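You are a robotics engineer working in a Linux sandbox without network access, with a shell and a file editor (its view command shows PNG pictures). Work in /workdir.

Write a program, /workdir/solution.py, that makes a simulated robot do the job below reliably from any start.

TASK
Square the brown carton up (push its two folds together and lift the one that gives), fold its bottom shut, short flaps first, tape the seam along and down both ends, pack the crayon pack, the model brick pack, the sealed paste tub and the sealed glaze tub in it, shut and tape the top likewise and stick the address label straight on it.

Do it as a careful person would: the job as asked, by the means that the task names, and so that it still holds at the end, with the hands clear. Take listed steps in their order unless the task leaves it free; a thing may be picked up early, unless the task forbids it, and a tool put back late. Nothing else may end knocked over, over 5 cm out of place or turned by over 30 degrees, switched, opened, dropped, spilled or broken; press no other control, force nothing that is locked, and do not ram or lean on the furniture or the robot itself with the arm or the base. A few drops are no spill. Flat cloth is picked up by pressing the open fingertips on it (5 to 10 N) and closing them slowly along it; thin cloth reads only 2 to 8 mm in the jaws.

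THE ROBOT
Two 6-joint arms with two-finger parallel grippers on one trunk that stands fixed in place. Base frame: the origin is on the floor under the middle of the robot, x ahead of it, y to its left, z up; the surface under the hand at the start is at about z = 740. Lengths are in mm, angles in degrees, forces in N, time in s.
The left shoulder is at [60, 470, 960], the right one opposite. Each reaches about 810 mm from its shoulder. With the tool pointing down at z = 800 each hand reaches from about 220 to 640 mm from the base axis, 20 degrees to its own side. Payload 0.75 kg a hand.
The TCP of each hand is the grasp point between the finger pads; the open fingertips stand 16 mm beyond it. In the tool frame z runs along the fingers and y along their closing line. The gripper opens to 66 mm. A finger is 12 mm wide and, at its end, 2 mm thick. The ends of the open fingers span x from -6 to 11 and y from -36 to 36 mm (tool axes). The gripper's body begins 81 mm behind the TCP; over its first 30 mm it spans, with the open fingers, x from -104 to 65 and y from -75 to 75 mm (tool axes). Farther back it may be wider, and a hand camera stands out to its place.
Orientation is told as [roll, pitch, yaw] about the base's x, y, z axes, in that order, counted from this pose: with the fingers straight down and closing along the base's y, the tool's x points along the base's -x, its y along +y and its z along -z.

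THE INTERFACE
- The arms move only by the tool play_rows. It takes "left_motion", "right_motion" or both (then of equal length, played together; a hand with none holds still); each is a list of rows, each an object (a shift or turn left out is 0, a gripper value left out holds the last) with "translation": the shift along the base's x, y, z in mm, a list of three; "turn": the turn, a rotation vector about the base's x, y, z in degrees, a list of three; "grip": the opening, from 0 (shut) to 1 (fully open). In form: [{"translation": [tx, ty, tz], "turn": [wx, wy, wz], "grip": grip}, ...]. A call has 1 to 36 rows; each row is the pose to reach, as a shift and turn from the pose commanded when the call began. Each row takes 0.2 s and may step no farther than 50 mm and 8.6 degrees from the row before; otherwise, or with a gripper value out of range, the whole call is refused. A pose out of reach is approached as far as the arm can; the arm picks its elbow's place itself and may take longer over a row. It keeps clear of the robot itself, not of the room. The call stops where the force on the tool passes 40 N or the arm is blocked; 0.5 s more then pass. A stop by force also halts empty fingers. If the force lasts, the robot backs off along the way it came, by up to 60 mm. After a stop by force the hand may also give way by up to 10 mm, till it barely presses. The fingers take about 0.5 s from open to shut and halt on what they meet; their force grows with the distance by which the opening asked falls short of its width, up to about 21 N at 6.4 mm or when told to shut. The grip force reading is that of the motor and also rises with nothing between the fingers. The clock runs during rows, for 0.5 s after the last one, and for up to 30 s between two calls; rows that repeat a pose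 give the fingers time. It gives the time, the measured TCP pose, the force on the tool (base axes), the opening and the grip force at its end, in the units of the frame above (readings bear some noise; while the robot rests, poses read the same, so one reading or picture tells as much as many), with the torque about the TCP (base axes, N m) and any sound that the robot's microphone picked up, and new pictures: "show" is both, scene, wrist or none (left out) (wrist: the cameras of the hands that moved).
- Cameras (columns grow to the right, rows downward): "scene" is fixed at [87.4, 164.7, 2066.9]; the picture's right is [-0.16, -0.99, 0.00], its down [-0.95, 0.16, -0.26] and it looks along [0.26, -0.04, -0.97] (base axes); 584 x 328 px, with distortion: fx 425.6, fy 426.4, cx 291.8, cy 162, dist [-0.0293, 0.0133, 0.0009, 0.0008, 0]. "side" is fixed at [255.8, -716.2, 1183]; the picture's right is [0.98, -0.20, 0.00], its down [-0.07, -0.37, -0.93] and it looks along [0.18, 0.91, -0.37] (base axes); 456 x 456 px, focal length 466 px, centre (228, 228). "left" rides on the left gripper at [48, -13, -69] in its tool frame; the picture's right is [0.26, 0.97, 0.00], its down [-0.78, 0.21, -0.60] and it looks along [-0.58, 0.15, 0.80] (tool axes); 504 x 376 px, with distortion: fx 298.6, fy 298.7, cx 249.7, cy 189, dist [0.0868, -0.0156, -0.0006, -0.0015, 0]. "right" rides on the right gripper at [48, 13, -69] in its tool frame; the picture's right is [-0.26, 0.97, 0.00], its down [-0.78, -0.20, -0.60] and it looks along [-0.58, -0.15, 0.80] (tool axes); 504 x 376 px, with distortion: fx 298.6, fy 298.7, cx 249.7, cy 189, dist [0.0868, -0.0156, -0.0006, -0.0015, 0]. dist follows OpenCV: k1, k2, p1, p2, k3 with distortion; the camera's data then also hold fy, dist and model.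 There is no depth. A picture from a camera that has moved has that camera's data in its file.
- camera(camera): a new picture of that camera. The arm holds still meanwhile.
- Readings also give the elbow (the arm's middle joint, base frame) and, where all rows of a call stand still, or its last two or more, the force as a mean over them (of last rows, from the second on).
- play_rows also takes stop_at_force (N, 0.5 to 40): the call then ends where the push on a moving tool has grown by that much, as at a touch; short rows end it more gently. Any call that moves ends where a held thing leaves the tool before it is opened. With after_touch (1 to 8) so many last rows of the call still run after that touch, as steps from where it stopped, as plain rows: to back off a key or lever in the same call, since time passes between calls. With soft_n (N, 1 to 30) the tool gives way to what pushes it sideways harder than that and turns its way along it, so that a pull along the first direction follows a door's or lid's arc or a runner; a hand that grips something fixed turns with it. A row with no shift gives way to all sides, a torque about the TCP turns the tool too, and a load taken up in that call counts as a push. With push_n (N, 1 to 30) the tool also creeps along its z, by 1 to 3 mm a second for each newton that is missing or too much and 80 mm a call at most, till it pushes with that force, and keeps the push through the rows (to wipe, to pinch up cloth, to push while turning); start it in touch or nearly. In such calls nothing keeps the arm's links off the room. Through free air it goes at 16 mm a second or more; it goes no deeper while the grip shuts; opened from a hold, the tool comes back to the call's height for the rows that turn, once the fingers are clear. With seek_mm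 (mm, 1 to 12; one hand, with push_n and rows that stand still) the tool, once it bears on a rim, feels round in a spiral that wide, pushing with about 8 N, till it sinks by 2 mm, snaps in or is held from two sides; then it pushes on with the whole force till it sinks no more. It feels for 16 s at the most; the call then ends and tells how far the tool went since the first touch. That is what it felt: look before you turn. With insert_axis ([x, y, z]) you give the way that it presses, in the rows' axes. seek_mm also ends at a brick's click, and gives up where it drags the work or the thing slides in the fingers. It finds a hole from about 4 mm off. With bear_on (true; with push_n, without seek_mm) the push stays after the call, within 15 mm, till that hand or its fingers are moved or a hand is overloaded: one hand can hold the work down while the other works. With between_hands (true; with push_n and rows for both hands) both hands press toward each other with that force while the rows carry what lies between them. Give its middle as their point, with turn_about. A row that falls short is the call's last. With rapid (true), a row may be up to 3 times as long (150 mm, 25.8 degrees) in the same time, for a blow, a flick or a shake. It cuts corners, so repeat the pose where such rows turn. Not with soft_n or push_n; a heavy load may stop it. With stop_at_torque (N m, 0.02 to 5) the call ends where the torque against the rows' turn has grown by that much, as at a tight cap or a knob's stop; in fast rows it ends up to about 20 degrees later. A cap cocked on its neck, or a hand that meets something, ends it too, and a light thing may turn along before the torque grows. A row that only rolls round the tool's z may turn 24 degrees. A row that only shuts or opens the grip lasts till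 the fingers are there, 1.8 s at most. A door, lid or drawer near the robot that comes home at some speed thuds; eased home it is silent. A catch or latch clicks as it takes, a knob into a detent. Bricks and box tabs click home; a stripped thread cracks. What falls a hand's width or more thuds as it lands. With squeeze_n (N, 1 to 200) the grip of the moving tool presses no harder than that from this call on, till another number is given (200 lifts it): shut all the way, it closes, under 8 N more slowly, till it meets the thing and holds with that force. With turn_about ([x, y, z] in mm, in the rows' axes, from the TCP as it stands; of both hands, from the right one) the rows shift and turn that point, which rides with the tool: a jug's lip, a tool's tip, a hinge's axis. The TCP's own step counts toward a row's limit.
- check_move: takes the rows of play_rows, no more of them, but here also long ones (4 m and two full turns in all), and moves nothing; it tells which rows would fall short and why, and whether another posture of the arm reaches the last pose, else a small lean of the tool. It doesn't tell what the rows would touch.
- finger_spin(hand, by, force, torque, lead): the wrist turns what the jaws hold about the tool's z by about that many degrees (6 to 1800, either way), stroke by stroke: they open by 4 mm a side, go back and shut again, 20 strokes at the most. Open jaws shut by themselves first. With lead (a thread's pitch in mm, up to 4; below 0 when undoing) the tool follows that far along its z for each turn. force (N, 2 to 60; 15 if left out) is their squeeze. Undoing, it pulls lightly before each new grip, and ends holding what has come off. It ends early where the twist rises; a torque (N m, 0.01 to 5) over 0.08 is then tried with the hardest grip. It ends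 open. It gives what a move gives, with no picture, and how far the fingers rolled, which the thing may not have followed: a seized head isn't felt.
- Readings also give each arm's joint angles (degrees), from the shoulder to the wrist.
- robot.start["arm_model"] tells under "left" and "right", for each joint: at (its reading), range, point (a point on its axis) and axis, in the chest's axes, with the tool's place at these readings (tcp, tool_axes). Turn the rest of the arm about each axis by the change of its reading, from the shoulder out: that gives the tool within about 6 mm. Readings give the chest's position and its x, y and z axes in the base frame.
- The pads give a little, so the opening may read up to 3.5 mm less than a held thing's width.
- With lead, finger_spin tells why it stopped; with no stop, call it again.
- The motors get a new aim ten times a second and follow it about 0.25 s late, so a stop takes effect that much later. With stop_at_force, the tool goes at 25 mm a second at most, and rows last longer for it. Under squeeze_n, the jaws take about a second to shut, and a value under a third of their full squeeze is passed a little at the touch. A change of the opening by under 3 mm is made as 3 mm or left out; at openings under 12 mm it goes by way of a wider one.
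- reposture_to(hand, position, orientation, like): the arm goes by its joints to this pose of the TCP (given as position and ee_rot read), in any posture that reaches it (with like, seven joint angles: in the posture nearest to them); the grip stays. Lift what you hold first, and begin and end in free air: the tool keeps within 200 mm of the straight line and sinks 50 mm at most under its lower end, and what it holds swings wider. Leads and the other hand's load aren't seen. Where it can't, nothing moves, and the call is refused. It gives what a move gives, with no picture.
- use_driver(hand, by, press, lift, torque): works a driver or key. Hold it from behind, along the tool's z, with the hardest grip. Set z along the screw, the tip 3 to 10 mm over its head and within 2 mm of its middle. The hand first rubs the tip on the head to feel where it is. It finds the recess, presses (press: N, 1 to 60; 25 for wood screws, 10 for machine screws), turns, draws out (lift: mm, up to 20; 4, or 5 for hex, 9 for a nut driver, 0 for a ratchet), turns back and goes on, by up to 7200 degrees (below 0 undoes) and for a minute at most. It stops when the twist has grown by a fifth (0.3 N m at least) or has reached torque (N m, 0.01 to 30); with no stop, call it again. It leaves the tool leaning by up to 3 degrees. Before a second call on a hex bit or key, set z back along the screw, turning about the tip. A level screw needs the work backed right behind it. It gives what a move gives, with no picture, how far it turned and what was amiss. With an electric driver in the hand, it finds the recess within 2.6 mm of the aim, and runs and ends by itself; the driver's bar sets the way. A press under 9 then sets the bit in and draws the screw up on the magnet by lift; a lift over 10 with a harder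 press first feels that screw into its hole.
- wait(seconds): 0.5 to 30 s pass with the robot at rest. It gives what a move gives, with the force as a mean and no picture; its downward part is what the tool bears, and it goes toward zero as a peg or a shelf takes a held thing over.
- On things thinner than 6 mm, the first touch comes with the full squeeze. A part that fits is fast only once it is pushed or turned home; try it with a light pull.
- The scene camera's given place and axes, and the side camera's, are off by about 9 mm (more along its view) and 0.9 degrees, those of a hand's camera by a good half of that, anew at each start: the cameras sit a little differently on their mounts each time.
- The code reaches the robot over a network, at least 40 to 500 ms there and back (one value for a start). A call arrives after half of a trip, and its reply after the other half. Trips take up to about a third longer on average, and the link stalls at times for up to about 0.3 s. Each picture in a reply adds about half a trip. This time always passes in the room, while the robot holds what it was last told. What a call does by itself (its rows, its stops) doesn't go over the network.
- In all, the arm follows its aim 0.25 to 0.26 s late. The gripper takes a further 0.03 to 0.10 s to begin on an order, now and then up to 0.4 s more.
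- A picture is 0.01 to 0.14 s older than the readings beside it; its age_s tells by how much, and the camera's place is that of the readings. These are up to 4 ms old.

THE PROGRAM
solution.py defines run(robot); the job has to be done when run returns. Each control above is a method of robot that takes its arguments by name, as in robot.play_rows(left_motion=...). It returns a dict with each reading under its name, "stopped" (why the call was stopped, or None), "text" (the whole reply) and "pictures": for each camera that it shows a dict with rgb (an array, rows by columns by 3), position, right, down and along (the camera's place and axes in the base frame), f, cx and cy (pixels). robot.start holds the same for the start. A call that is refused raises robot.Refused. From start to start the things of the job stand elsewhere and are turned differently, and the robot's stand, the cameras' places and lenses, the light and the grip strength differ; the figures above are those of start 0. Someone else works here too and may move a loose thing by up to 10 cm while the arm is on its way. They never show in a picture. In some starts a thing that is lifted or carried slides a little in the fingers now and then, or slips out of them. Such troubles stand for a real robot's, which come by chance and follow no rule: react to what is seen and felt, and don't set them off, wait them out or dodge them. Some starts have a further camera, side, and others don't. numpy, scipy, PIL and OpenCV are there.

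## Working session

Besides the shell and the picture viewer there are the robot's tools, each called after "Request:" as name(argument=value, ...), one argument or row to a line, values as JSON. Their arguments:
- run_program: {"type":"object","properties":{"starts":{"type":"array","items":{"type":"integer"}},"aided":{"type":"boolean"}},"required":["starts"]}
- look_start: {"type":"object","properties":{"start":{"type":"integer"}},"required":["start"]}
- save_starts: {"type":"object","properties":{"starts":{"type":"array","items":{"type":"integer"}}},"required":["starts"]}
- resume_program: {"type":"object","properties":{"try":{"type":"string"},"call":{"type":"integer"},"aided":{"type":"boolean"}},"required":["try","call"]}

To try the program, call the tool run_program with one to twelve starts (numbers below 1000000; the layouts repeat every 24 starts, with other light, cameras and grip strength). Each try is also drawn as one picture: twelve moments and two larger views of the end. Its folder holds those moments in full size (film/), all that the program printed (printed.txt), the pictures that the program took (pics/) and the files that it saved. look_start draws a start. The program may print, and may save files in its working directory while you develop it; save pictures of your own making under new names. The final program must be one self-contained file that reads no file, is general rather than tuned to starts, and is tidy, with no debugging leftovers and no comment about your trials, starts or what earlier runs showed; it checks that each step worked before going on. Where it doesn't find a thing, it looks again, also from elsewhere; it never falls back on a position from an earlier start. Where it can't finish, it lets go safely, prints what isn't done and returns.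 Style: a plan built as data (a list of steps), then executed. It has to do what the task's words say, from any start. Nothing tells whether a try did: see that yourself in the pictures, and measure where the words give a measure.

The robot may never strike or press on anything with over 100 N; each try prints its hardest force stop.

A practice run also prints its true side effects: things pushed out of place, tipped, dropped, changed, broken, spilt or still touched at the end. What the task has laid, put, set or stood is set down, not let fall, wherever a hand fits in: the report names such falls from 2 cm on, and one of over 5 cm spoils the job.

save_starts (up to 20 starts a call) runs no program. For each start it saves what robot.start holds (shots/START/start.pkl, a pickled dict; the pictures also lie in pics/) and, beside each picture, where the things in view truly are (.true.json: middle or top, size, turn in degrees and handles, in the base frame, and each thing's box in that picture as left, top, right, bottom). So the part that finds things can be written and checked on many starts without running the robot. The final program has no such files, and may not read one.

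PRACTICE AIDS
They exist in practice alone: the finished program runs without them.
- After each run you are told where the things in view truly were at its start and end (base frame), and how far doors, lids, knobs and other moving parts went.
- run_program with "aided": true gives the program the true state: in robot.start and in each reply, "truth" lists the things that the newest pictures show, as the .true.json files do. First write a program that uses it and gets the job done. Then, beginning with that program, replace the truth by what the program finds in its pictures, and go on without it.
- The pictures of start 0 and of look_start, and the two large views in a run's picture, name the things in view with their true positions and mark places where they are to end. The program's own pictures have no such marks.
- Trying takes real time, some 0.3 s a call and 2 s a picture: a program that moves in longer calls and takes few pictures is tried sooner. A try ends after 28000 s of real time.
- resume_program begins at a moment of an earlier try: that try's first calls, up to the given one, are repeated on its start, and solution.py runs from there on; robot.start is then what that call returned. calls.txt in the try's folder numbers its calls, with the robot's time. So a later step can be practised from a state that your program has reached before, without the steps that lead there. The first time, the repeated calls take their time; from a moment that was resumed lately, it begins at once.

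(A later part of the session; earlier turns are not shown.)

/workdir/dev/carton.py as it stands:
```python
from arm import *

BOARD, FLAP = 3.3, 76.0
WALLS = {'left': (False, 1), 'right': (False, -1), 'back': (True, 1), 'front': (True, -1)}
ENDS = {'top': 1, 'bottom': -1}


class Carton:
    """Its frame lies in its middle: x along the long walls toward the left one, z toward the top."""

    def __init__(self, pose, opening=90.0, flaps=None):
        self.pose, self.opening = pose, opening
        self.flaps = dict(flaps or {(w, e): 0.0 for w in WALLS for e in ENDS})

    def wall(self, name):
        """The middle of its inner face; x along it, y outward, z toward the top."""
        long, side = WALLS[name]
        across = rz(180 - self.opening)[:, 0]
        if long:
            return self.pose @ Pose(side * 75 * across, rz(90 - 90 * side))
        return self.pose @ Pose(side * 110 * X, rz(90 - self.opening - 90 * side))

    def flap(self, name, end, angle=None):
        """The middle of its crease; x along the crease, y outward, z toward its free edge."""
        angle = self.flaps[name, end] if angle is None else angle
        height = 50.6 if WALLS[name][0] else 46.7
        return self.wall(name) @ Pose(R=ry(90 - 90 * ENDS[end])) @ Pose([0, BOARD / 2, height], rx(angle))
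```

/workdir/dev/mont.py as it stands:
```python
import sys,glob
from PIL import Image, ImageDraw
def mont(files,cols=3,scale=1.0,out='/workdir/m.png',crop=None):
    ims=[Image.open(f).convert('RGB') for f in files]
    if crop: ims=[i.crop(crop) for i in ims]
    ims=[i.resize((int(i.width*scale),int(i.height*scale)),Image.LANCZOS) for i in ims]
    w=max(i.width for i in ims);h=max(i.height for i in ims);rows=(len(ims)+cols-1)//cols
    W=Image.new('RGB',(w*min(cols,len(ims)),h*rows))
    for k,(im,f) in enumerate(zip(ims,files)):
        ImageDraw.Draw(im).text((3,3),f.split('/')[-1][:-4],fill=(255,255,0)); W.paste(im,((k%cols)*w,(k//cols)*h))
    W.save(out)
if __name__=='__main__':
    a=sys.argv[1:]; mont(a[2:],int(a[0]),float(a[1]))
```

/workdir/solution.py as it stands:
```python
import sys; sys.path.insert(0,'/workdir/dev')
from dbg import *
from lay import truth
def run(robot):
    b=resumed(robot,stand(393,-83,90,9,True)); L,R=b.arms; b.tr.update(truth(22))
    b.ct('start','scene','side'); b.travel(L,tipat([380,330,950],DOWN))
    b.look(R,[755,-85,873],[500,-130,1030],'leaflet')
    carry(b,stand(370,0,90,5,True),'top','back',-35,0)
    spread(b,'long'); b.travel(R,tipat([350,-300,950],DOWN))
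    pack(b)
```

```bash
cd /workdir; cat dev/dbg.py
```

```text
import sys,pickle; sys.path.insert(0,'/workdir/dev')
from arm import *
np.set_printoptions(suppress=True,linewidth=200,precision=1)
LOG=open('log.txt','w')
def say(*a): print(*a,file=LOG,flush=True)
class Dev(Rig):
    def __init__(s,robot,start=22):
        s.tr={}; super().__init__(robot); c=pickle.load(open('/workdir/dev/cal2223.pkl','rb')); s.n=0
        for a in s.arms: a.error,a.mount=c[start,a.name]
    def read(s,r):
        super().read(r); s.now={t['name']:t for t in r.get('truth') or []}; s.tr.update(s.now)
    def cam(s,c,tag=None):
        r=s.robot.camera(camera=c); s.now={t['name']:t for t in r.get('truth') or []}; s.tr.update(s.now); pic=r['pictures'][c]
        if tag is not None:
            s.n+=1; im=pic['rgb'][:,:,::-1]
            cv2.imwrite('v%02d_%s_%s.png'%(s.n,tag,c),im[::-1,::-1] if c in('left','right') else im)
            if c in('left','right'): a=s.L if c=='left' else s.R; T=a.pose@a.mount; pickle.dump(dict(rgb=pic['rgb'],p=T.p,R=T.R,L=s.L.pose,Rt=s.R.pose,now=s.now),open('v%02d_%s_%s.pkl'%(s.n,tag,c),'wb'))
        return pic
    def rep(s,*arms):
        for a in arms or s.arms: say('   ',a.name[0],a.pose.p,'err',a.pose.p-a.target.p,'dq',a.q-a.goal,'F',s.reply[a.name+'_contact_force'],'gap',a.gap)
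    def ct(s,tag='',*cams):
        now={}
        for c in cams: s.cam(c,tag); now.update(s.now)
        if not cams: now=s.now
        o=[]
        for n,t in sorted(now.items()):
            if 'brown carton' in n:
                n=n[13:]
                if 'now' in t: o.append(''.join(w[0] for w in n.replace('back','kack').split())+'=%d'%t['now'])
                else: o.append('%s%s y%s t%s'%(n[:2],[int(v) for v in t.get('centre',t.get('top'))],t.get('yaw'),t.get('tilt','')))
            if 'gun' in n: o.append('gun%s y%s t%s'%(t['centre'],t['yaw'],t['tilt']))
        say(tag,'t=%.0f'%s.reply['time'],' '.join(o))
    def go(s,paths,**k):
        s.swing({a:a.ik(p) for a,p in paths.items()},**k)
def tilt(az,t,roll=0): return rz(az)@ry(-t)@DOWN@rz(roll)
def tipat(p,Rm,x=2.8,y=0): return Pose(A(p,float)-Rm@A([x,y,16]),Rm)
def lookpose(arm,eye,at,up):
    al=unit(A(at,float)-eye); dn=A(up,float); dn=unit(dn-al*(al@dn)); Rc=np.column_stack([np.cross(dn,al),dn,al])
    return Pose(eye,Rc)@arm.mount.inv()
def gunpose(p,az,lean):
    t=A([np.cos(np.radians(az)),np.sin(np.radians(az)),0]); c,s=np.cos(np.radians(lean)),np.sin(np.radians(lean))
    a=-Z*c-t*s; b=-t*c+Z*s
    return Pose(p,np.column_stack([a,b,np.cross(a,b)]))
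from carton import *
def true_carton(now,prev):
    """least squares of the carton model on the truth of the newest pictures"""
    c=Carton(prev.pose,prev.opening,prev.flaps); obs=[]
    for n,t in now.items():
        w=n.split()[2:]
        if not n.startswith('brown carton') or 'now' not in t: continue
        if w[1]=='wall':
            c.opening=180-t['now'] if w[0]=='back' else t['now']; obs.append((w[0],None,t))
        else: c.flaps[w[0],w[1]]=t['now']; obs.append((w[0],w[1],t))
    if len(obs)<2: return c
    def res(x):
        c.pose=Pose(prev.pose.p+x[:3],turn(x[3:])@prev.pose.R); r=[]
        for w,e,t in obs:
            if e: F=c.flap(w,e); r+=[F([0,0,38])-t['centre'],F.p-t['pivot'],np.cross(F.R[:,0],t['axis'])*80]
            else: F=c.wall(w); r+=[F([0,1.65,0])-t['centre'],np.cross(F.R[:,2],t['axis'])*80]
        return np.concatenate(r)
    s=least_squares(res,np.zeros(6)); c.rms=np.sqrt((res(s.x)**2).mean()); return c
def flat0(): return Carton(Pose([395,-85,745.9],np.column_stack([Y,Z,X])),2.0)
def ct(b,tag,*cams):
    now={}
    for c in cams: b.cam(c,tag); now.update(b.now)
    b.box=c=true_carton(now,getattr(b,'box',None) or flat0())
    say(tag,'t=%.0f'%b.reply['time'],'p',c.pose.p,'x',(c.pose.R[:,0]*100).round(),'z',(c.pose.R[:,2]*100).round(),'open %.1f'%c.opening,' '.join('%s%s=%.0f%s'%(w[0],e[0],v,'' if f'brown carton {w} {e} flap' in now else '?') for (w,e),v in c.flaps.items()),'rms %.1f'%getattr(c,'rms',-1))
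    return c
Dev.ct=ct
def spat(p,az,t,roll=90,gap=66):
    """the lower finger's tip at p"""
    Rm=tilt(az,t,roll); s=-np.sign(Rm[2,1]); return tipat(p,Rm,2.8,s*(gap/2+2.8))
def crack(b,dx=70):
    L,R=b.arms
    RD=tilt(45,10)
    b.sync(R,R.ik(tipat([395,-85,800],RD,7.7))); b.move({R:tipat([395,-85,746],RD,7.7)},speed=40)
    b.move({R:tipat([395+dx,-92,746],RD,7.7)},speed=40); b.move({R:R.target+[0,0,100]}); c=b.ct('drag','side','scene')
    pin=c.flap('front','bottom')([0,0,76]); u=c.pose.R[:,2]; v=c.pose.R[:,0]; pin=pin-v*25; pin[2]=0
    B=c.wall('front').p-v*110-u*100
    PL=lambda s,z,t=38:spat(pin+u*s+Z*z,-10,t,90,0)
    def PR(th,s,under=3.3,du=0):
        d=-v*np.cos(np.radians(th))+Z*np.sin(np.radians(th)); n=-v*np.sin(np.radians(th))-Z*np.cos(np.radians(th))
        return spat(B+d*(146.6-s)+n*under+u*du,65,40,90)
    b.sync(L,L.ik(PL(-8,830))); b.sync(R,R.ik(PR(2,-10)+[0,0,80]))
    b.move({L:PL(-8,760),R:PR(2,-10)+[0,0,15]},grips={L:0}); b.move({L:PL(-8,744),R:PR(2,-10,7.5)},speed=25)
    b.move({L:PL(3,743)},speed=15); b.move({L:PL(3,735)},speed=15); b.rep(L)
    b.move({R:PR(2,12,7.5)},speed=15); b.rep(R)
    b.move({R:[PR(th,15,7.5) for th in(6,12,20,30)]},speed=25); b.ct('cracked','side'); assert b.box.opening>15
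    b.move({L:[PL(3,735,t) for t in(42,46)]}); b.rep(L)
    return PL,PR
from world import *
def fixed22():
    B=lambda c,s,yaw=0:Block(Pose(c,rz(yaw)),s)
    return dict(table=B([600,0,640],[1600,2000,200]),bench=B([-120,0,735],[600,2000,200]),board=B([350,250,764],[170,200,48]),feeder=B([553,245,778],[126,120,78]),
      gun=B([421,-395,769],[307,125,58]),leaflet=Block(Pose([752,-85,868],ry(36)),[12,420,320]))
def space(b,arm,gap=None,skip=(),box=None,other=True):
    bl=dict(getattr(b,'fixed',None) or fixed22()); box=box or getattr(b,'box',None)
    if box: bl.update(blocks_of(box))
    o=b.L if arm is b.R else b.R
    return Space(arm,{k:v for k,v in bl.items() if k not in skip},balls(o,o.goal,o.gap) if other else None,gap)
def follow(arm,path,near):
    qs=[arm.ik(path[0],near)]
    for p,n in zip(path,path[1:]):
        m=int(max(A(p.apart(n))/[15,4]))+1
        for k in range(1,m+1): qs.append(arm.ik(p.toward(n,k/m),qs[-1]))
    qs=A(qs)
    if min(room(q) for q in qs)<0 or (len(qs)>1 and np.abs(np.diff(qs,axis=0)).max()>25): raise Unreachable(str(qs[[0,-1]].round()))
    return qs
def postures(arm,path):
    out=[]; q=arm.ik(path[0]); 
    for near in(q,A([*q[:3],wrap(q[3]+180),-q[4],wrap(q[5]+180)])):
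        try: out.append(follow(arm,path,near))
        except Unreachable as e: pass
    return out
def travel(b,arm,path,gap=None,**k):
    """to the first pose of path, in a posture that can follow it"""
    if isinstance(path,Pose): path=[path]
    c=postures(arm,path)
    if not c: raise Unreachable('no posture '+str([arm.ik(p).round() for p in path]))
    qs=max(c,key=lambda qs:min(min(room(q) for q in qs),20)*10-np.abs(qs[0]-arm.goal).sum()*.1)
    sp=space(b,arm,gap,**k); way=sp.route(arm.goal,qs[0])
    d=sp.distances(qs[0]); say('  travel',arm.name[0],len(way),qs[0].round(),qs[-1].round(),'clear %.0f'%d.min(),sp.names[d.argmin()])
    if gap is not None: b.grip({arm:gap},hold=3)
    for q in way: b.swing({arm:q})
    say('   off',arm.q-arm.goal); b.sync(arm,way[-1])
def check(b,arm,path,gap,tag='',**k):
    try: c=postures(arm,path)
    except Unreachable: c=[]
    sp=space(b,arm,gap,**k)
    for qs in c:
        d=A([sp.distances(q,False) for q in qs]).min(0); f=A([sp.distances(q) for q in qs]).min(0)
        print(tag,qs[0].round(),qs[-1].round(),'room %.0f'%min(room(q) for q in qs),'J5 %.0f'%np.abs(qs[:,4]).min(),'body %.0f'%d.min(),sp.names[d.argmin()],'fing',{sp.names[i]:int(f[i]) for i in np.argsort(f)[:3]})
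    if not c: print(tag,'none')
Dev.travel=travel; Dev.space=space; Dev.check=check
class Fake:
    def __init__(s,start=22): s.start=pickle.load(open(f'/workdir/shots/{start}/start.pkl','rb'))
def lying(x,y,th):
    c=Carton(Pose([0,0,0],np.column_stack([Y,Z,X])),th); c.pose=c.pose+(A([x,y,743.3])-c.wall('front').p); return c
def pinch(c,w,e,along,deep,lean,roll=0):
    """tool pose for a pinch on a flap; the tool leans in the flap's plane"""
    F=c.flap(w,e); return F@Pose([along,0,76-deep],ry(180+lean)@rz(roll))
def corners(c):
    return np.vstack([B.pose(A([[i,j,k] for i in(-.5,.5) for j in(-.5,.5) for k in(-.5,.5)])*B.size) for B in blocks_of(c).values()])
def standup(b,spot=(495,-60)):
    L,R=b.arms; c=b.box
    piv=c.flap('front','top')([0,1.65,76]); ax=c.pose.R[:,0]
    G=pinch(c,'back','bottom',0,15,33,0)
    def rot(a,P): return Pose(piv)@Pose(R=turn(ax*a))@Pose(-piv)@P
    start=Pose(G.p,rot(28,G).R)+[0,0,15]
    path=[start@Pose([0,0,-50]),start]+[Pose(rot(a,G).p,rot(28,G).R)+[0,0,15*(1-a/28)] for a in(7,14,21,28)]
    b.travel(R,path,gap=60); b.move({R:path[1:2]},speed=50); b.move({R:path[2:]},speed=60,grips={R:30}); b.ct('hooked','side')
    b.grip({R:0},hold=4); c=b.ct('pinched','side','scene'); b.rep(R)
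    held=R.pose.inv()@c.pose
    up=Pose([spot[0],spot[1],740+126.6],np.column_stack([Y,X,-Z])); up=up+(A([*spot,0])-Carton(up,c.opening).wall('back').p)*[1,1,0]
    end=up@held.inv()
    b.move({R:R.target+[0,0,40]})
    q1=R.ik(end+[0,0,50],A([0,0,0,R.goal[3],60,R.goal[5]])); say(R.goal,q1)
    for u in np.linspace(0,1,4):
        P=corners(Carton(R.fk(R.goal+(q1-R.goal)*u)@held,c.opening)); say('   ',P.min(0),P.max(0))
    b.swing({R:q1}); b.rep(R); c=b.ct('hung','side','scene')
    held=R.target.inv()@c.pose
    b.move({R:up@held.inv()},speed=40); b.rep(R); b.ct('stood','side','scene')
def stand(x,y,th=90,yaw=0,up=False):
    """yaw 0: long axis along y, left wall to the left"""
    return Carton(Pose([x,y,740+(53.9 if up else 126.6)],rz(yaw)@(np.column_stack([Y,-X,Z]) if up else np.column_stack([Y,X,-Z]))),th)
def resumed(robot,box):
    b=Dev(robot); b.box=box; b.fixed=fixed22()
    for a in b.arms: b.sync(a,a.q)
    return b
def azim(v): return np.degrees(np.arctan2(v[1],v[0]))
def sq(c,th=90):
    """upright copy"""
    s=np.sign(c.pose.R[2,2]); x=unit(c.pose.R[:,0]*[1,1,0]); return Carton(Pose(c.pose.p,np.column_stack([x,np.cross(s*Z,x),s*Z])),th,c.flaps)
def straddle(c,w,e,h,g,t=24,roll=-90,out=0):
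    """outer fingertip on the wall's outer face, h under the crease"""
    F=c.flap(w,e,0); Rm=tilt(azim(-F.R[:,1]),t,roll); s=np.sign(Rm[:,1]@F.R[:,1])
    return tipat(F([0,1.65+out,-h]),Rm,2.8,s*g/2)
GUN_GRIP=Pose([562.5,-445.5,769]).inv()@tipat([378,-412,744],DOWN)
def tape_path(mid,az,down=50,press=0,l0=10,l1=55,l2=30):
    t=A([np.cos(np.radians(az)),np.sin(np.radians(az)),0]); r=12-press; H=113.3; out=[]
    P=lambda s,z,l:gunpose(mid+t*s+Z*z,az,l)
    out+=[P(-H-r,-down,l0),P(-H-r,0,l0)]
    out+=[P(-H-r*np.cos(a),r*np.sin(a),l0) for a in np.radians([30,60,90])]
    out+=[P(-H+60,r,l0),P(H,r,l1)]+[P(H+r*np.cos(a),r*np.sin(a),l1) for a in np.radians([60,30,0])]+[P(H+r,-down,l1),P(H+r+5,-down,l2)]
    return out
GUN_BALLS=A([(0,0,z,14) for z in(-18,0,18)]+[(-14,22,z,9) for z in(-20,0,20)]+[(-45,12,0,30)]+[(-105.5+30*np.cos(a),60.5+30*np.sin(a),0,32) for a in np.arange(6)*np.pi/3]+[(a,33.5,0,19) for a in(-180,-215,-250,-280)],float)
def hold_gun(b,grip=GUN_GRIP):
    b.R.load=(.3,grip.inv()([-110,35,0])); b.R.carried=np.column_stack([grip.inv()(GUN_BALLS[:,:3]),GUN_BALLS[:,3]]); b.fixed.pop('gun',None)
def true_grip(b,tag='',cams=('scene','side')):
    t=None
    for c in cams: b.cam(c,tag or None); t=b.now.get('red tape gun',t)
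    if t is None: say('no gun'); return getattr(b,'gg',GUN_GRIP)
    G=lambda x:Pose(GUN_GRIP.p+[x[1],0,x[2]],ry(x[0])@GUN_GRIP.R)
    def res(x):
        g=b.R.pose@G(x).inv(); return np.r_[g([-141.5,50.5,0])-t['centre'],g([-235.5,33.5,0])-t['handles'][0],2*(np.degrees(np.arccos(g.R[2,2]))-t['tilt'])]
    s=least_squares(res,np.zeros(3)); b.gg=G(s.x); say('  grip',s.x,'res',np.abs(s.fun).max().round(1),'roller',(b.R.pose@b.gg.inv()).p); return b.gg
def others(b):
    for n,t in b.now.items():
        if not any(k in n for k in('brown carton','pack','tub','feeder','board','gun','leaflet')): say('   +',t)
def taus(b,a):
    tool,el,wr,J=a.chain(a.q); piv=[a.shoulder,a.shoulder,el,wr,wr,wr]
    F=A(b.reply[a.name+'_contact_force']); T=A(b.reply[a.name+'_ft_torque'])
    tau=A([j@(T+np.cross(tool.p-p,F)/1000) for j,p in zip(J,piv)]); d=a.q-a.solve(a.aim,a.q)
    say('      tau',np.round(tau,2).tolist(),'q-cmd',np.round(d,2).tolist())
def carry(b,goal,e='bottom'):
    L,R=b.arms; c=sq(b.box); G=pinch(c,'back',e,0,15,30,180); G2=pinch(goal,'back',e,0,15,30,180)
    b.travel(R,[G@Pose([0,0,-45]),G,G2],gap=30); b.move({R:G},speed=50); b.settle(R); b.grip({R:0},hold=4)
    b.move({R:[G+[0,0,3],G2+[0,0,3],G2]},speed=50); b.settle(R); b.grip({R:30}); b.move({R:G2@Pose([0,0,-60])})
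    b.box=Carton(goal.pose,90,c.flaps); return b.ct('carried','scene','side')
def overfold(b,e='bottom'):
    L,R=b.arms; c=sq(b.box)
    S=lambda h,g,out=1:{a:straddle(c,w,e,h,g,24,r,out) for a,w,r in((L,'left',-90),(R,'right',90))}
    for a in(R,L): b.travel(a,[S(-60,60)[a],S(38,60)[a]],gap=60)
    b.move(S(-20,60,4)); b.settle(L,R); b.move(S(36,60),speed=30)
    for g in(50,40,30,22,17,17): b.move(S(37,g),speed=30,grips={L:g,R:g},hold=2)
    b.robot.wait(seconds=3); b.move(S(37,60,3),speed=30,grips={L:60,R:60}); b.move(S(-70,60,3))
    b.box.flaps['left',e]=b.box.flaps['right',e]=90; return b.ct('overfolded','side','scene')
def fold_long(b,e='bottom',tl=46,roll=-25):
    L,R=b.arms; c=sq(b.box); az=azim(c.pose.R[:,0]); t=c.pose.R[:,0]; co=lambda a:np.cos(np.radians(a))
    far,near=('back','front') if c.pose.R[0,1]>0 else ('front','back')
    F=lambda ang,out=4.5,r=62:{a:tipat(c.flap(w,e,ang)([0,out,r])+t*s*13*co(ang),tilt(z,38+(tl-38)*co(ang),roll*co(ang))) for a,w,z,s in((R,far,az,1),(L,near,az+180,-1))}
    N=lambda ang,f=7:{a:-c.flap(w,e,ang).R[:,1]*f for a,w in((R,far),(L,near))}
    O=lambda ang:F(ang,9*co(ang)+1,62-ang/8)
    for a in(R,L): b.travel(a,[F(0,22)[a],F(45)[a],F(92)[a]],gap=0)
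    b.move(F(0,16)); b.settle(L,R)
    for ang in(15,30,45,60,75,90): b.move(O(ang),speed=40,forces=N(ang))
    b.move(O(92),forces=N(90,11)); b.ct('shut','scene'); b.robot.wait(seconds=4)
    for ang,f in((70,3),(50,0),(35,0)): b.move(O(ang),speed=40,forces=N(ang,f))
    b.move({a:a.target+[0,0,40] for a in b.arms}); b.box.flaps['back',e]=b.box.flaps['front',e]=52; return b.ct('long','scene','side')
GUN_GRIP=Pose([562.5,-445.5,769]).inv()@tipat([378,-412,744],DOWN@rz(180))
def hold_gun(b,grip=GUN_GRIP):
    b.R.load=(.3,grip.inv()([-110,35,0])); b.R.carried=np.column_stack([grip.inv()(GUN_BALLS[:,:3]),GUN_BALLS[:,3]]); b.fixed.pop('gun',None)
def look(b,arm,at,eye,tag=None,gap=None,need=20):
    """nearest reachable, free camera place to eye"""
    rng=np.random.default_rng(1); at=A(at,float); eye=A(eye,float); sp=space(b,arm,gap); best=None
    for i in range(600):
        k=i/600; d=rng.normal(size=3)*120*k; off=rng.normal(size=3)*60*k; roll=rng.normal()*70*k
        al=unit(at+off-eye-d); up=Z if abs(al[2])<.9 else X
        P=lookpose(arm,eye+d,at+off,turn(al*roll)@up); cost=np.linalg.norm(d)+np.linalg.norm(off)*1.5+abs(roll)*.6
        if best and cost>=best[0]: continue
        try: qs=postures(arm,[P])
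        except Unreachable: continue
        if any(room(q[0])>8 and sp.clearance(q[0])>need for q in qs): best=(cost,P)
    say('  look cost %.0f'%best[0]); b.travel(arm,best[1],gap=gap)
    if tag: b.cam(arm.name,tag)
Dev.look=look
Dev.note=lambda s,*a:say('!!',*a)
def clamp(pose,side,p,out=0):
    """open fingertips on a short wall; p>0: pointing toward the carton's top"""
    z=A([-side*np.cos(np.radians(p)),0,np.sin(np.radians(p))]); Rm=axes(z,Y)
    if Rm[2,0]>0: Rm=axes(z,-Y)
    return pose@tipat([side*(113.3+out+4.9*abs(np.sin(np.radians(p)))),0,0],Rm)
def flip(b,goal,way=1,f=9,p0=30,p1=-35):
    L,R=b.arms; c=sq(b.box); S=((L,1),(R,-1))
    az0,az1=azim(c.pose.R[:,0]),azim(goal.pose.R[:,0]); base=np.column_stack([X,-Y,-Z])
    def at(u,z):
        k=min(1,u*2.5); p=c.pose.p+(goal.pose.p-c.pose.p)*k; p[2]=z
        return Pose(p,rz(az0+(az1-az0)*k)@rx(way*180*u)@base)
    steps=[(c.pose,p0),(at(0,880),p0)]+[(at(u,905),p0+(p1-p0)*u) for u in np.linspace(0,1,13)[1:]]+[(at(1,820),p1),(goal.pose,p1)]
    path={a:[clamp(P,s,p) for P,p in steps] for a,s in S}
    for a,s in S: b.check(a,path[a],60,a.name)
    for a,s in S: b.travel(a,[clamp(c.pose,s,p0,25)]+path[a],gap=60)
    b.move({a:clamp(c.pose,s,p0,4) for a,s in S}); b.settle(L,R)
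    F=lambda P,s:-s*f*P.R[:,0]
    b.move({a:path[a][0] for a,s in S},speed=20,forces={a:F(c.pose,s) for a,s in S}); b.ct('clamped','scene','side'); b.rep()
    for i in range(1,len(steps)):
        b.move({a:path[a][i] for a,s in S},speed=60,forces={a:F(steps[i][0],s) for a,s in S})
        if i%3==1 or i>13:
            b.box=Carton(steps[i][0],90,b.box.flaps); k=b.ct('f%d'%i,'scene','side'); say('     off',k.pose.p-steps[i][0].p,turn_of(k.pose.R@steps[i][0].R.T))
    b.rep(); b.move({a:clamp(goal.pose,s,p1,25) for a,s in S},speed=30,forces={L:0*Z,R:0*Z}); b.ct('flipped','scene','side')
def tumble(b,goal,at,f=7,gap=50,p=9):
    """two-hand carry to goal (a pose); at = (y,z) of the hold in the carton"""
    L,R=b.arms; c=b.box; S=((L,1),(R,-1)); d=unit((c.pose.R[2]+goal.R[2])*[0,1,1])
    def hand(P,s,out=0):
        Rm=axes(-s*X*np.cos(np.radians(p))-d*np.sin(np.radians(p)),np.cross(d,X))
        if Rm[:,0]@d>0: Rm=Rm@rz(180)
        return P@tipat([s*(113.3+out),*at],Rm,7.7)
    mid=Pose([0,*at]); poses=[c.pose,c.pose+[0,0,8]]
    for u in np.linspace(0,1,9)[1:]:
        P=(c.pose@mid).toward(goal@mid,u)@mid.inv(); poses.append(P+[0,0,max(0,750-corners(Carton(P,90,c.flaps))[:,2].min())])
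    poses.append(goal+[0,0,-1])
    path={a:[hand(P,s) for P in poses] for a,s in S}
    for a,s in S: b.check(a,path[a],gap,a.name,skip=list(blocks_of(c)))
    for a,s in S: b.travel(a,[hand(c.pose,s,25)]+path[a],gap=gap)
    b.move({a:hand(c.pose,s,3) for a,s in S}); b.settle(L,R)
    b.move({a:path[a][0] for a,s in S},speed=20,forces={a:-s*f*c.pose.R[:,0] for a,s in S})
    b.move({a:path[a][1:-1] for a,s in S},speed=60,forces={a:-s*f*goal.R[:,0] for a,s in S})
    b.box=Carton(poses[-2],90,c.flaps); k=b.ct('air','scene','side'); say('     off',k.pose.p-poses[-2].p,turn_of(k.pose.R@poses[-2].R.T)); b.rep()
    b.move({a:path[a][-1] for a,s in S},speed=25); b.move({a:hand(goal,s,25) for a,s in S},speed=30,forces={L:0*Z,R:0*Z})
    b.box=Carton(goal,90,c.flaps); return b.ct('tumbled','scene','side')
def flip(b,goal):
    c=sq(b.box); half=Pose(c.pose.p,c.pose.R@rx(90)); az=(azim(c.pose.R[:,0])+azim(goal.pose.R[:,0]))/2
    half=Pose([*(c.pose.p+goal.pose.p)[:2]/2,740+78.3],rz(az-azim(c.pose.R[:,0]))@half.R); up=np.sign(half.R[2,1])
    b.box=c; tumble(b,half,(35*up,0)); tumble(b,goal.pose,(35*up,40))
def spread(b,walls,e='top',peak=-110):
    L,R=b.arms; c=sq(b.box); az=azim(c.pose.R[:,0]); t=c.pose.R[:,0]; co=lambda a:np.cos(np.radians(a))
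    if walls=='long':
        far,near=('back','front') if c.pose.R[0,1]>0 else ('front','back'); W={R:far,L:near}
        F=lambda ang,inn=0,r=62:{a:tipat(c.flap(W[a],e,ang)([0,-4.5-inn,r])+t*s*15,tilt(z,30,0)) for a,z,s in((R,az,-1),(L,az+180,1))}; gap=0
    else:
        W={L:'left',R:'right'}; gap=50
        F=lambda ang,inn=0,r=62:{a:tipat(c.flap(W[a],e,ang)([0,-3-inn,r]),tilt(z,12+max(0,-ang-40)*.2,180)) for a,z in((R,az),(L,az+180))}
    angs=list(range(-15,peak,-15))+[peak]
    for a in(R,L): b.check(a,[F(k)[a] for k in[0]+angs],gap,walls,skip=[(W[a],e)])
    for a in(R,L): b.travel(a,[F(0,12,100)[a]]+[F(k)[a] for k in angs],gap=gap)
    b.move(F(0,12)); b.settle(L,R)
    for k in angs:
        b.move(F(k),speed=40,forces={a:c.flap(W[a],e,k).R[:,1]*6 for a in W})
        if k%30==0 or k==peak: b.ct('sp%d'%k,'scene','side')
    b.robot.wait(seconds=3); b.move({a:a.target+[0,0,30] for a in W},speed=40,forces={L:0*Z,R:0*Z}); b.move({a:a.target+[0,0,90] for a in W})
    for w in W.values(): b.box.flaps[w,e]=peak*.6
    return b.ct('spread','scene','side')
ITEMS={'crayon pack':((100,46,20),8),'model brick pack':((72,46,34),21),'sealed paste tub':((52,52,40),26),'sealed glaze tub':((42,42,38),25)}
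SPOTS={'crayon pack':[(-22,-15)],'model brick pack':[(26,-30),(-20,-30)],'sealed paste tub':[(-14,42)],'sealed glaze tub':[(31,-5)]}
def pack(b,names=ITEMS):
    L,R=b.arms; b.fixed=fixed22(); b.fixed['board']=Block(Pose([350,250,744]),[170,200,8])
    foot={n:Pose([*b.tr[n]['centre'][:2],748],rz(b.tr[n]['yaw'])) for n in ITEMS}
    for n in ITEMS: b.fixed[n]=Block(foot[n]+[0,0,ITEMS[n][0][2]/2],ITEMS[n][0])
    for n in names:
        (l,w,h),tip=ITEMS[n]; c=sq(b.box); del b.fixed[n]; sp=space(b,L,w+10); best=[]; fl=Pose([*c.pose.p[:2],747.3],rz(azim(c.pose.R[:,0])))
        for p in(-18,-9,0,9,18):
          for off in((-15,0,15) if l>w else(0,)):
            G=tipat([off,0,tip+abs(p)*.08],ry(p)@DOWN); picks=[]; puts=[]
            for yaw in((0,180) if l>w else range(0,360,30)):
                T=foot[n]@Pose(R=rz(yaw))@G
                try: picks+=[(min(sp.clearance(q[0],False),min(room(k) for k in q)),T) for q in postures(L,[T,T+[0,0,60]])]
                except Unreachable: pass
            for yaw in((90,270) if l>w else(75,90,105,255,270,285)):
                Ts=[fl@Pose([s,m,0],rz(yaw))@G for s,m in SPOTS[n]]
                try: puts+=[(min(min(sp.clearance(k,False) for k in q[::2]),min(room(k) for k in q)),Ts) for q in postures(L,[Ts[0]+[0,0,120]]+Ts+[Ts[-1]+[0,0,120]])]
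                except Unreachable: pass
            if picks and puts:
                a,d=max(picks,key=lambda x:x[0]),max(puts,key=lambda x:x[0]); best.append((min(a[0],d[0],20)-abs(off)*.05-abs(p)*.02,a[0],d[0],p,off,a[1],d[1],G))
        sc,*info,T,Ts,G=max(best,key=lambda x:x[0]); say(n,A(info))
        b.travel(L,[T+[0,0,50],T],gap=66); b.move({L:T+[0,0,25]}); b.settle(L); b.move({L:T},speed=40); b.grip({L:w-5},hold=4); say('  gap',L.gap)
        b.move({L:T+[0,0,70]},speed=60); L.carried=np.column_stack([G.inv()([[x,0,h/2] for x in np.linspace(-(l-w)/2,(l-w)/2,3)]),[np.hypot(w,h)/2]*3])
        b.travel(L,[Ts[0]+[0,0,130]]+Ts); b.move({L:Ts[0]+[0,0,30]},speed=60); b.settle(L); b.move({L:[k+[0,0,3] for k in Ts]+Ts[-1:]},speed=30); b.rep(L)
        b.grip({L:w+8}); L.carried=np.zeros((0,4)); b.move({L:Ts[-1]+[0,0,130]},speed=60); b.cam('left',n[-9:-4].strip()); k=b.ct('packed','scene','side')
        say('  ',[(m[:8],k.pose.inv()(b.tr[m]['centre']).round().tolist(),b.tr[m]['yaw'],b.tr[m]['tilt']) for m in ITEMS])
def carry(b,goal,e='bottom',w='back',lean=30,roll=180):
    L,R=b.arms; c=sq(b.box); G=pinch(c,w,e,0,15,lean,roll); G2=pinch(goal,w,e,0,15,lean,roll)
    b.travel(R,[G@Pose([0,0,-45]),G,G2],gap=30); b.move({R:G},speed=50); b.settle(R); b.grip({R:0},hold=4)
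    b.move({R:[G+[0,0,3],G2+[0,0,3],G2]},speed=50); b.settle(R); b.grip({R:30}); b.move({R:G2@Pose([0,0,-60])})
    b.box=Carton(goal.pose,90,c.flaps); return b.ct('carried','scene','side')
def stand(x,y,th=90,yaw=0,up=False):
    c=Carton(Pose([x,y,740+(52.4 if up else 126.5)],rz(yaw)@(np.column_stack([Y,-X,Z]) if up else np.column_stack([Y,X,-Z]))),th)
    if up: c.flaps.update({(w,'bottom'):90 for w in WALLS})
    return c
```

```bash
cd /workdir; cat dev/carton.py dev/world.py dev/dry.py dev/show.sh
```

```text
from arm import *

BOARD, FLAP = 3.3, 76.0
WALLS = {'left': (False, 1), 'right': (False, -1), 'back': (True, 1), 'front': (True, -1)}
ENDS = {'top': 1, 'bottom': -1}


class Carton:
    """Its frame lies in its middle: x along the long walls toward the left one, z toward the top."""

    def __init__(self, pose, opening=90.0, flaps=None):
        self.pose, self.opening = pose, opening
        self.flaps = dict(flaps or {(w, e): 0.0 for w in WALLS for e in ENDS})

    def wall(self, name):
        """The middle of its inner face; x along it, y outward, z toward the top."""
        long, side = WALLS[name]
        across = rz(180 - self.opening)[:, 0]
        if long:
            return self.pose @ Pose(side * 75 * across, rz(90 - 90 * side))
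        return self.pose @ Pose(side * 110 * X, rz(90 - self.opening - 90 * side))

    def flap(self, name, end, angle=None):
        """The middle of its crease; x along the crease, y outward, z toward its free edge."""
        angle = self.flaps[name, end] if angle is None else angle
        height = 50.6 if WALLS[name][0] else 46.7
        return self.wall(name) @ Pose(R=ry(90 - 90 * ENDS[end])) @ Pose([0, BOARD / 2, height], rx(angle))
from carton import *

FINGER = A([(14.5, -.5, 6, 1.6, 1.5), (11, -1.2, 6.3, 2.6, 2.3), (6, -2.3, 6.6, 4, 3.2), (0, -3.5, 7, 5.5, 4.2), (-9, -5.3, 7.5, 7.8, 5.5),
            (-20, -7.5, 8.3, 10.5, 7), (-33, -8, 9, 13, 10), (-49, -9, 9, 15, 13), (-67, -10, 10, 16, 15)])
BODY = A([(0, y, -96, 17) for y in range(-60, 61, 20)] + [(50, y, -82, 18) for y in (-8, 8)]
         + [(35, 0, -108, 22), (-45, 0, -112, 27), (-82, 0, -112, 28), (0, 0, -125, 36), (0, 0, -160, 36), (0, 0, -200, 42)], float)


def finger_balls(gap):
    return A([(x, side * (gap / 2 + y), z, r) for z, *xs, y, r in FINGER for x in xs for side in (-1, 1)])


def balls(arm, q, gap, fingers=True):
    """The arm, its hand and what that holds, as balls: middles and radii."""
    tool, elbow, wrist, _ = arm.chain(q + arm.error[:6])
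    hand = np.vstack([BODY] + [finger_balls(gap)] * fingers + [arm.carried] * fingers)
    links = [elbow + (end - elbow) * k for end, ks in ((wrist, (0, .17, .34, .5, .67, .84)), (arm.shoulder, (.2, .4, .6, .8))) for k in ks]
    return arm.base(arm.error)(np.vstack([tool(hand[:, :3]), links])), np.r_[hand[:, 3], [36] * len(links)]


class Block:
    def __init__(self, pose, size):
        self.pose, self.size = pose, A(size, float)


def blocks_of(carton):
    found = {}
    for name, (long, _) in WALLS.items():
        found[name] = Block(carton.wall(name) @ Pose([0, BOARD / 2, 0]), [226.6 if long else 156.6, BOARD, 101.2 if long else 93.4])
        for end in ENDS:
            found[name, end] = Block(carton.flap(name, end) @ Pose([0, 0, FLAP / 2]), [213.2 if long else 143.2, BOARD, FLAP])
    return found


class Space:
    """What one arm has to keep clear of."""

    def __init__(self, arm, blocks, other=None, gap=None):
        self.arm, self.gap = arm, arm.gap if gap is None else gap
        self.names = list(blocks) + ['other arm']
        self.middles = A([b.pose.p for b in blocks.values()])
        self.axes = A([b.pose.R for b in blocks.values()])
        self.halves = A([b.size / 2 for b in blocks.values()])
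        self.other = other

    def distances(self, q, fingers=True):
        points, radii = balls(self.arm, q, self.gap, fingers)
        over = np.abs((points - self.middles[:, None]) @ self.axes) - self.halves[:, None]
        found = (np.linalg.norm(np.maximum(over, 0), axis=2) + np.minimum(over.max(2), 0) - radii).min(1)
        if self.other is None:
            return found
        return np.r_[found, (np.linalg.norm(points[:, None] - self.other[0], axis=2) - self.other[1] - radii[:, None]).min()]

    def clearance(self, q, fingers=True):
        return self.distances(q, fingers).min()

    def free(self, a, b, need):
        """Whether the straight way in joint space keeps the clearance that need asks for."""
        reach = np.abs(b - a) @ [12, 12, 9, 4, 4.5, 2]
        done = 0.0
        while done < 1:
            q = a + (b - a) * done
            spare = self.clearance(q) - need(q)
            if spare < 0:
                return False
            done += max(spare, 6) / max(reach, 1)
        return True

    def route(self, start, goal, margin=25):
        """Joint angles to pass through, found by growing a tree from either end."""
        weight = A([3, 3, 2, .7, 1, .5])
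        ends = [(q, self.clearance(q) - 1.5, self.arm.fk(q).p) for q in (start, goal)]

        def need(q):
            p = self.arm.fk(q).p
            return min([margin] + [c + .12 * np.linalg.norm(p - at) for _, c, at in ends])

        if self.free(start, goal, need):
            return [goal]
        chance = np.random.default_rng(0)
        trees = [[(start, None)], [(goal, None)]]
        for i in range(1500):
            aim = np.clip(start + (goal - start) * chance.random() + chance.normal(size=6) * (15 + i / 8) * A([.6, .6, .6, 1, 1, 1]), *(LIMITS + [4, -4]).T)
            tips = []
            for tree in trees:
                near = min(tree, key=lambda node: np.linalg.norm((node[0] - aim) * weight))
                for share in (1, .4, .15):
                    q = near[0] + (aim - near[0]) * share
                    if self.free(near[0], q, need):
                        tree.append((q, near))
                        tips += [tree[-1]] * (share == 1)
                        break
            if len(tips) == 2:
                way = branch(tips[0])[::-1] + branch(tips[1])[1:]
                short = [0]
                while short[-1] < len(way) - 1:
                    short.append(next(k for k in range(len(way) - 1, short[-1], -1) if k == short[-1] + 1 or self.free(way[short[-1]], way[k], need)))
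                return [way[k] for k in short[1:]]
        raise Unreachable(f'no free way for the {self.arm.name} arm')


def branch(node):
    return [node[0]] + branch(node[1]) if node else []
"""python3 dev/dry.py : runs solution.py with ideal arms, no physics"""
import sys,os; os.chdir('/workdir/tmp'); sys.path[:0]=['/workdir/dev','/workdir']
import dbg; from dbg import *
dbg.LOG=sys.stdout
def play(s,tracks,grips=None,**k):
    for a,t in tracks.items(): a.goal=a.q=t[-1]
    for a,g in (grips or {}).items(): a.gap=g
    return True
def sync(s,a,q): a.goal=a.q=q
Dev.sounds=""
dbg.taus=lambda *a:None; dbg.true_grip=lambda *a,**k:GUN_GRIP; dbg.others=lambda b:None
Dev.play=play; Dev.sync=sync; Dev.cam=lambda *a,**k:None; Dev.rep=lambda *a:None
def ct(b,tag,*c):
    print('-',tag); b.box=getattr(b,'expect',None) or b.box; return b.box
Dev.ct=ct
F=Fake()
if len(sys.argv)>1:
    for n,q in zip(('left','right'),eval(sys.argv[1])):
        a=Arm(n); P=a.chain(A(q,float))[0]; F.start[n+'_joint angles']=list(np.insert(A(q,float),2,0)); F.start[n+'_position']=P.p; F.start[n+'_ee_rot']=Rotation.from_matrix(P.R@DOWN).as_euler('xyz',degrees=True)
F; F.wait=lambda **k:None
import solution; solution.run(F)
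#!/bin/bash
# show.sh cols scale [glob]
cd /workdir; D=$(ls -d runs/*start*|sort -V|tail -1); cut -c1-230 $D/log.txt | tail -${N:-50}; rm -f m.png; python3 dev/mont.py $1 $2 $D/${3:-v*.png} 2>/dev/null
```

Request:
resume_program(
  try="054_start22",
  call=422,
  aided=true,
)

```text
start 22: the program ran to its end; ended at 930 s after 145 calls; force stops 0; side effects: none; picture: runs/056_start22/film.png
truly, at the start (base frame, mm): crayon pack middle [305.0, 290.0, 758.0], turned -90.0 degrees; brown carton inside top [350.0, -10.0, 818.0], turned -90.0 degrees; model brick pack middle [395.0, 200.0, 765.0], turned -90.0 degrees; sealed paste tub middle [395.0, 310.0, 768.0], turned -90.0 degrees; sealed glaze tub middle [305.0, 182.0, 767.0], turned -90.0 degrees; address label middle [529.0, 245.0, 815.0], turned -90.0 degrees; label feeder middle [555.0, 245.0, 777.0], turned -90.0 degrees; brown carton left bottom flap middle [310.0, 25.0, 748.0], turned to 0.0 degrees (shut 90.0, open 0.0); brown carton front bottom flap middle [306.0, -10.0, 742.0], turned to 0.0 degrees (shut 90.0, open 0.0); brown carton left wall middle [395.0, 25.0, 748.0], turned to 2.0 degrees (shut 90.0, open 0.0); order parts board middle [350.0, 250.0, 744.0], turned -90.0 degrees; brown carton back wall middle [395.0, -160.0, 751.0], turned to 178.0 degrees (shut 90.0, open 0.0); brown carton back bottom flap middle [306.0, -160.0, 751.0], turned to 0.0 degrees (shut 90.0, open 0.0); brown carton left top flap middle [480.0, 25.0, 748.0], turned to 0.0 degrees (shut 90.0, open 0.0); brown carton front top flap middle [484.0, -10.0, 742.0], turned to 0.0 degrees (shut 90.0, open 0.0); brown carton right bottom flap middle [310.0, -195.0, 744.0], turned to -0.0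 degrees (shut 90.0, open 0.0)
truly, at the end (base frame, mm): brown carton middle [442.0, 3.0, 792.0], turned -84.0 degrees; crayon pack middle [390.0, -69.0, 757.0], turned 7.0 degrees; brown carton inside top [366.0, -5.0, 748.0], turned -84.0 degrees; model brick pack middle [403.0, -17.0, 763.0], turned 8.0 degrees; sealed paste tub middle [332.0, -16.0, 765.0], turned -129.0 degrees; sealed glaze tub middle [366.0, 29.0, 765.0], turned 49.0 degrees; address label middle [529.0, 245.0, 815.0], turned -90.0 degrees; brown carton left top flap middle [354.0, 109.0, 877.0], turned to 1.3 degrees (shut 90.0, open 0.0); brown carton back top flap middle [254.0, -10.0, 859.0], turned to -66.0 degrees (shut 90.0, open 0.0); brown carton front top flap middle [477.0, 7.0, 858.0], turned to -66.5 degrees (shut 90.0, open 0.0); brown carton left wall middle [354.0, 109.0, 792.0], turned to 92.4 degrees (shut 90.0, open 0.0); brown carton back wall middle [289.0, -6.0, 792.0], turned to 87.6 degrees (shut 90.0, open 0.0); brown carton right top flap middle [377.0, -113.0, 877.0], turned to 0.5 degrees (shut 90.0, open 0.0); brown carton left bottom flap middle [356.0, 71.0, 745.0], turned to 89.7 degrees (shut 90.0, open 0.0); brown carton back bottom flap middle [327.0, -3.0, 742.0], turned to 90.0 degrees (shut 90.0, open 0.0); brown carton front bottom flap middle [404.0, -1.0, 742.0], turned to 90.1 degrees (shut 90.0, open 0.0)
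truly, parts that move: brown carton left bottom flap turns from 90 (shut) to 0 (open) degrees: 0 at the start, 0 to 90 on the way, 89.7 at the end; brown carton front bottom flap turns from 90 (shut) to 0 (open) degrees: 0 at the start, 0 to 90.3 on the way, 90.1 at the end; brown carton left wall turns from 90 (shut) to 0 (open) degrees: 2 at the start, 2 to 92.4 on the way, 92.4 at the end; brown carton back wall turns from 90 (shut) to 0 (open) degrees: 178 at the start, 87.6 to 178 on the way, 87.6 at the end; brown carton back bottom flap turns from 90 (shut) to 0 (open) degrees: 0 at the start, 0 to 90.3 on the way, 90 at the end; brown carton left top flap turns from 90 (shut) to 0 (open) degrees: 0 at the start, 0 to 3.4 on the way, 1.3 at the end; brown carton front top flap turns from 90 (shut) to 0 (open) degrees: 0 at the start, -115.7 to 0.4 on the way, -66.5 at the end; brown carton right bottom flap turns from 90 (shut) to 0 (open) degrees: -0 at the start, -0 to 93.7 on the way, 89.7 at the end
long [ 41.  38.  64.  31.  61. -60.] [ 37.  57.  44.  31.  64. -63.] room 13 J5 61 body 28 ('right', 'top') fing {('right', 'top'): 28, 'front': 40, 'right': 52}
long [  41.   38.   64. -149.  -62.  120.] [  37.   57.   44. -149.  -65.  117.] room 13 J5 62 body 28 ('right', 'top') fing {('right', 'top'): 28, 'front': 40, 'right': 52}
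long [ 57.  20.  96.  19.  43. -42.] [ 65.  24. 107.  23.  27. -42.] room 46 J5 27 body -5 other arm fing {'other arm': -5, ('left', 'top'): 26, 'bench': 36}
long [  57.   20.   96. -161.  -36.  138.] [  65.   24.  107. -157.  -19.  138.] room 12 J5 19 body -5 other arm fing {'other arm': -5, ('left', 'top'): 26, 'bench': 36}
```

```bash
cd /workdir; N=60 dev/show.sh 4 0.6 'v*_left.png'; ls runs/056_start22 | head -50
```

```text
start t=652 p [393.3 -83.4 792.4] x [-16.  99.   0.] z [ -0.  -0. 100.] open 92.4 lt=1 lb=90 rt=0 rb=91 bt=0? bb=90? ft=0 fb=90 rms 0.2
  travel l 3 [ 24.   3. 104.  -3.  76.  23.] [ 24.   3. 104.  -3.  76.  23.] clear 148 bench
   off [ 0.1  0.1 -0.1 -0.1 -0.   0. ]
  look cost 0
  travel r 2 [37. 44. 38. -7. 77. 16.] [37. 44. 38. -7. 77. 16.] clear 94 ('front', 'top')
   off [-0.  -0.  -0.4  0.1  0.1 -0.1]
  travel r 2 [ 39.   7. 111.  44.  49. -80.] [ 54.  21. 100.  41.  37. -63.] clear 15 ('back', 'top')
   off [ 0.   0.1 -0.2  0.2 -0.1 -0.4]
carried t=696 p [368.8   1.  792.3] x [ -9. 100.   0.] z [  0.  -0. 100.] open 92.4 lt=1 lb=90? rt=0 rb=91 bt=-0 bb=90 ft=0 fb=90? rms 0.2
  travel r 1 [ 42.  34.  63.  30.  64. -57.] [ 37.  57.  44.  31.  64. -63.] clear 25 ('front', 'top')
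   off [-0.1  0.3 -0.3 -0.2  0.2  0.3]
  travel l 1 [ 56.  18.  90.  17.  50. -41.] [ 65.  24. 107.  23.  27. -42.] clear 26 ('back', 'top')
   off [ 0.   0.1 -0.1  0.3  0.1 -0.1]
sp-30 t=718 p [368.5   3.1 792.4] x [-12.  99.   0.] z [  0.  -0. 100.] open 92.4 lt=1 lb=90? rt=0 rb=91? bt=-28 bb=90 ft=-27 fb=90 rms 0.2
sp-60 t=721 p [368.5   3.1 792.4] x [-12.  99.   0.] z [ -0.  -0. 100.] open 92.4 lt=1 lb=90? rt=0 rb=91? bt=-60 bb=90 ft=-59 fb=90 rms 0.2
sp-90 t=725 p [368.5   3.2 792.3] x [-12.  99.  -0.] z [ -0.  -0. 100.] open 92.4 lt=1 lb=90? rt=0 rb=91? bt=-93 bb=90 ft=-91 fb=90 rms 0.2
sp-110 t=728 p [368.5   3.1 792.4] x [-12.  99.   0.] z [ -0.  -0. 100.] open 92.4 lt=1 lb=90? rt=0 rb=91? bt=-115 bb=90 ft=-116 fb=90 rms 0.2
spread t=736 p [367.7   2.  792.4] x [-11.  99.   0.] z [ -0.  -0. 100.] open 92.4 lt=1 lb=90? rt=0 rb=91? bt=-66 bb=90 ft=-67 fb=90 rms 0.2
  travel r 1 [ 29.  -2. 110.   4.  71.  32.] [ 29.  -2. 110.   4.  71.  32.] clear 149 bench
   off [-0.4  0.8 -0.1 -0.  -0.4 -0.4]
crayon pack [ 43.4  10.3 -18.   15. ]
  travel l 2 [ 28.   8. 134.  27.  37. -87.] [ 28.  17. 135.  37.  29. -99.] clear 34 sealed paste tub
   off [-0.2  0.4  0.5  0.3 -0.4 -0.4]
  gap 44.6
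  travel l 3 [ 61.  52.  39. -20.  86.  67.] [ 60.  60.  49. -21.  69.  73.] clear 29 ('front', 'top')
   off [ 0.1  0.9 -1.2 -0.3  0.7  0.1]
    l [397.1 -17.3 776.7] err [-0.6 -0.5  3.9] dq [ 0.1 -0.5  0.1  0.1  0.2  0. ] F [-6.8, 11.3, 0.0] gap 44.6
packed t=784 p [367.7   2.  792.4] x [-11.  99.  -0.] z [ -0.   0. 100.] open 92.4 lt=1 lb=90? rt=0 rb=90 bt=-66 bb=90 ft=-67 fb=90 rms 0.2
   [('crayon p', [-21.0, -15.0, -36.0], 6.0, 5), ('model br', [194.0, -49.0, -27.0], -90.0, 0), ('sealed p', [303.0, -61.0, -24.0], -90.0, 0), ('sealed g', [186.0, 43.0, -25.0], -90.0, 0)]
model brick pack [ 15.4   5.3 -18.    0. ]
  travel l 3 [ 32.  22. 106.  19.  48. -75.] [ 32.  29. 108.  23.  41. -79.] clear 41 ('left', 'top')
   off [ 0.   0.1  0.   0.2  0.  -0.5]
  gap 45.5
  travel l 3 [ 58.  39.  61. -20.  77.  68.] [ 60.  58.  50. -21.  70.  72.] clear 31 ('front', 'top')
   off [ 0.1 -0.3  0.2  0.1 -0.2 -0.1]
    l [401.3 -14.1 790.4] err [3.8 0.7 4.6] dq [-0.3 -0.4 -0.1 -0.   0.  -0.2] F [0.3, 0.6, -0.5] gap 45.5
packed t=838 p [368.    1.8 792.4] x [-11.  99.  -0.] z [  0.   0. 100.] open 92.4 lt=1 lb=90? rt=0 rb=90 bt=-66 bb=90 ft=-67 fb=90 rms 0.3
   [('crayon p', [-64.0, -16.0, -35.0], 6.0, 0), ('model br', [-17.0, -34.0, -30.0], 6.0, 5), ('sealed p', [303.0, -62.0, -24.0], -90.0, 0), ('sealed g', [186.0, 42.0, -25.0], -90.0, 0)]
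sealed paste tub [46.3 16.   0.   0. ]
  travel l 2 [  26.   17.  112.   -3.   55. -125.] [  26.   24.  113.   -3.   47. -125.] clear 71 feeder
   off [-0.1  0.1 -0.8  0.1  0.3 -0.2]
  gap 50.4
  travel l 2 [  61.   47.   42.   -3.   94. -128.] [  61.   54.   55.   -3.   75. -128.] clear 30 ('back', 'top')
   off [-0.   0.2 -1.1 -0.3  1.2  0.1]
    l [330.8 -15.  792.5] err [5.7 1.5 3.2] dq [-0.5 -0.3 -0.2 -0.1 -0.   0.4] F [8.4, -12.3, 3.3] gap 50.4
packed t=880 p [364.5  -0.  792.4] x [-11.  99.   0.] z [  0.  -0. 100.] open 92.4 lt=1 lb=90? rt=0 rb=90 bt=-66 bb=90 ft=-67 fb=90 rms 0.2
   [('crayon p', [-64.0, -16.0, -35.0], 6.0, 0), ('model br', [-17.0, -35.0, -30.0], 6.0, 5), ('sealed p', [-11.0, 34.0, -27.0], -128.0, 5), ('sealed g', [187.0, 40.0, -25.0], -90.0, 0)]
sealed glaze tub [24.7  9.1  9.   0. ]
  travel l 3 [ 44.  17. 113.   9.  52.  95.] [ 44.  24. 114.  10.  44.  93.] clear 27 ('left', 'top')
   off [-0.1 -0.1  0.2  0.1 -0.1 -0.1]
  gap 40.5
  travel l 3 [  59.   40.   58.  -12.   85. -100.] [ 59.  48.  67. -13.  67. -97.] clear 46 ('left', 'top')
   off [-0.1 -0.2  0.4 -0.  -0.1 -0.1]
    l [361.9  29.2 788.8] err [ 0.6 -0.2  0.4] dq [-0.   0.2 -0.4 -0.   0.4 -0.1] F [-1.3, 2.2, -1.4] gap 40.2
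packed t=929 p [365.4  -1.8 792.4] x [-10.  99.  -0.] z [  0.   0. 100.] open 92.4 lt=1 lb=90 rt=0 rb=90? bt=-66 bb=90 ft=-66 fb=90 rms 0.2
   [('crayon p', [-69.0, -18.0, -35.0], 7.0, 0), ('model br', [-19.0, -36.0, -29.0], 8.0, 5), ('sealed p', [-11.0, 35.0, -27.0], -129.0, 4), ('sealed g', [31.0, -4.0, -27.0], 49.0, 10)]
calls.txt
film
film.png
log.txt
pics
printed.txt
solution.py
v01_start_scene.png
v02_start_side.png
v03_leaflet_right.pkl
v03_leaflet_right.png
v04_carried_scene.png
v05_carried_side.png
v06_sp-30_scene.png
v07_sp-30_side.png
v08_sp-60_scene.png
v09_sp-60_side.png
v10_sp-90_scene.png
v11_sp-90_side.png
v12_sp-110_scene.png
v13_sp-110_side.png
v14_spread_scene.png
v15_spread_side.png
v16_ayon_left.pkl
v16_ayon_left.png
v17_packed_scene.png
v18_packed_side.png
v19_rick_left.pkl
v19_rick_left.png
v20_packed_scene.png
v21_packed_side.png
v22_paste_left.pkl
v22_paste_left.png
v23_packed_scene.png
v24_packed_side.png
v25_glaze_left.pkl
v25_glaze_left.png
v26_packed_scene.png
v27_packed_side.png
```

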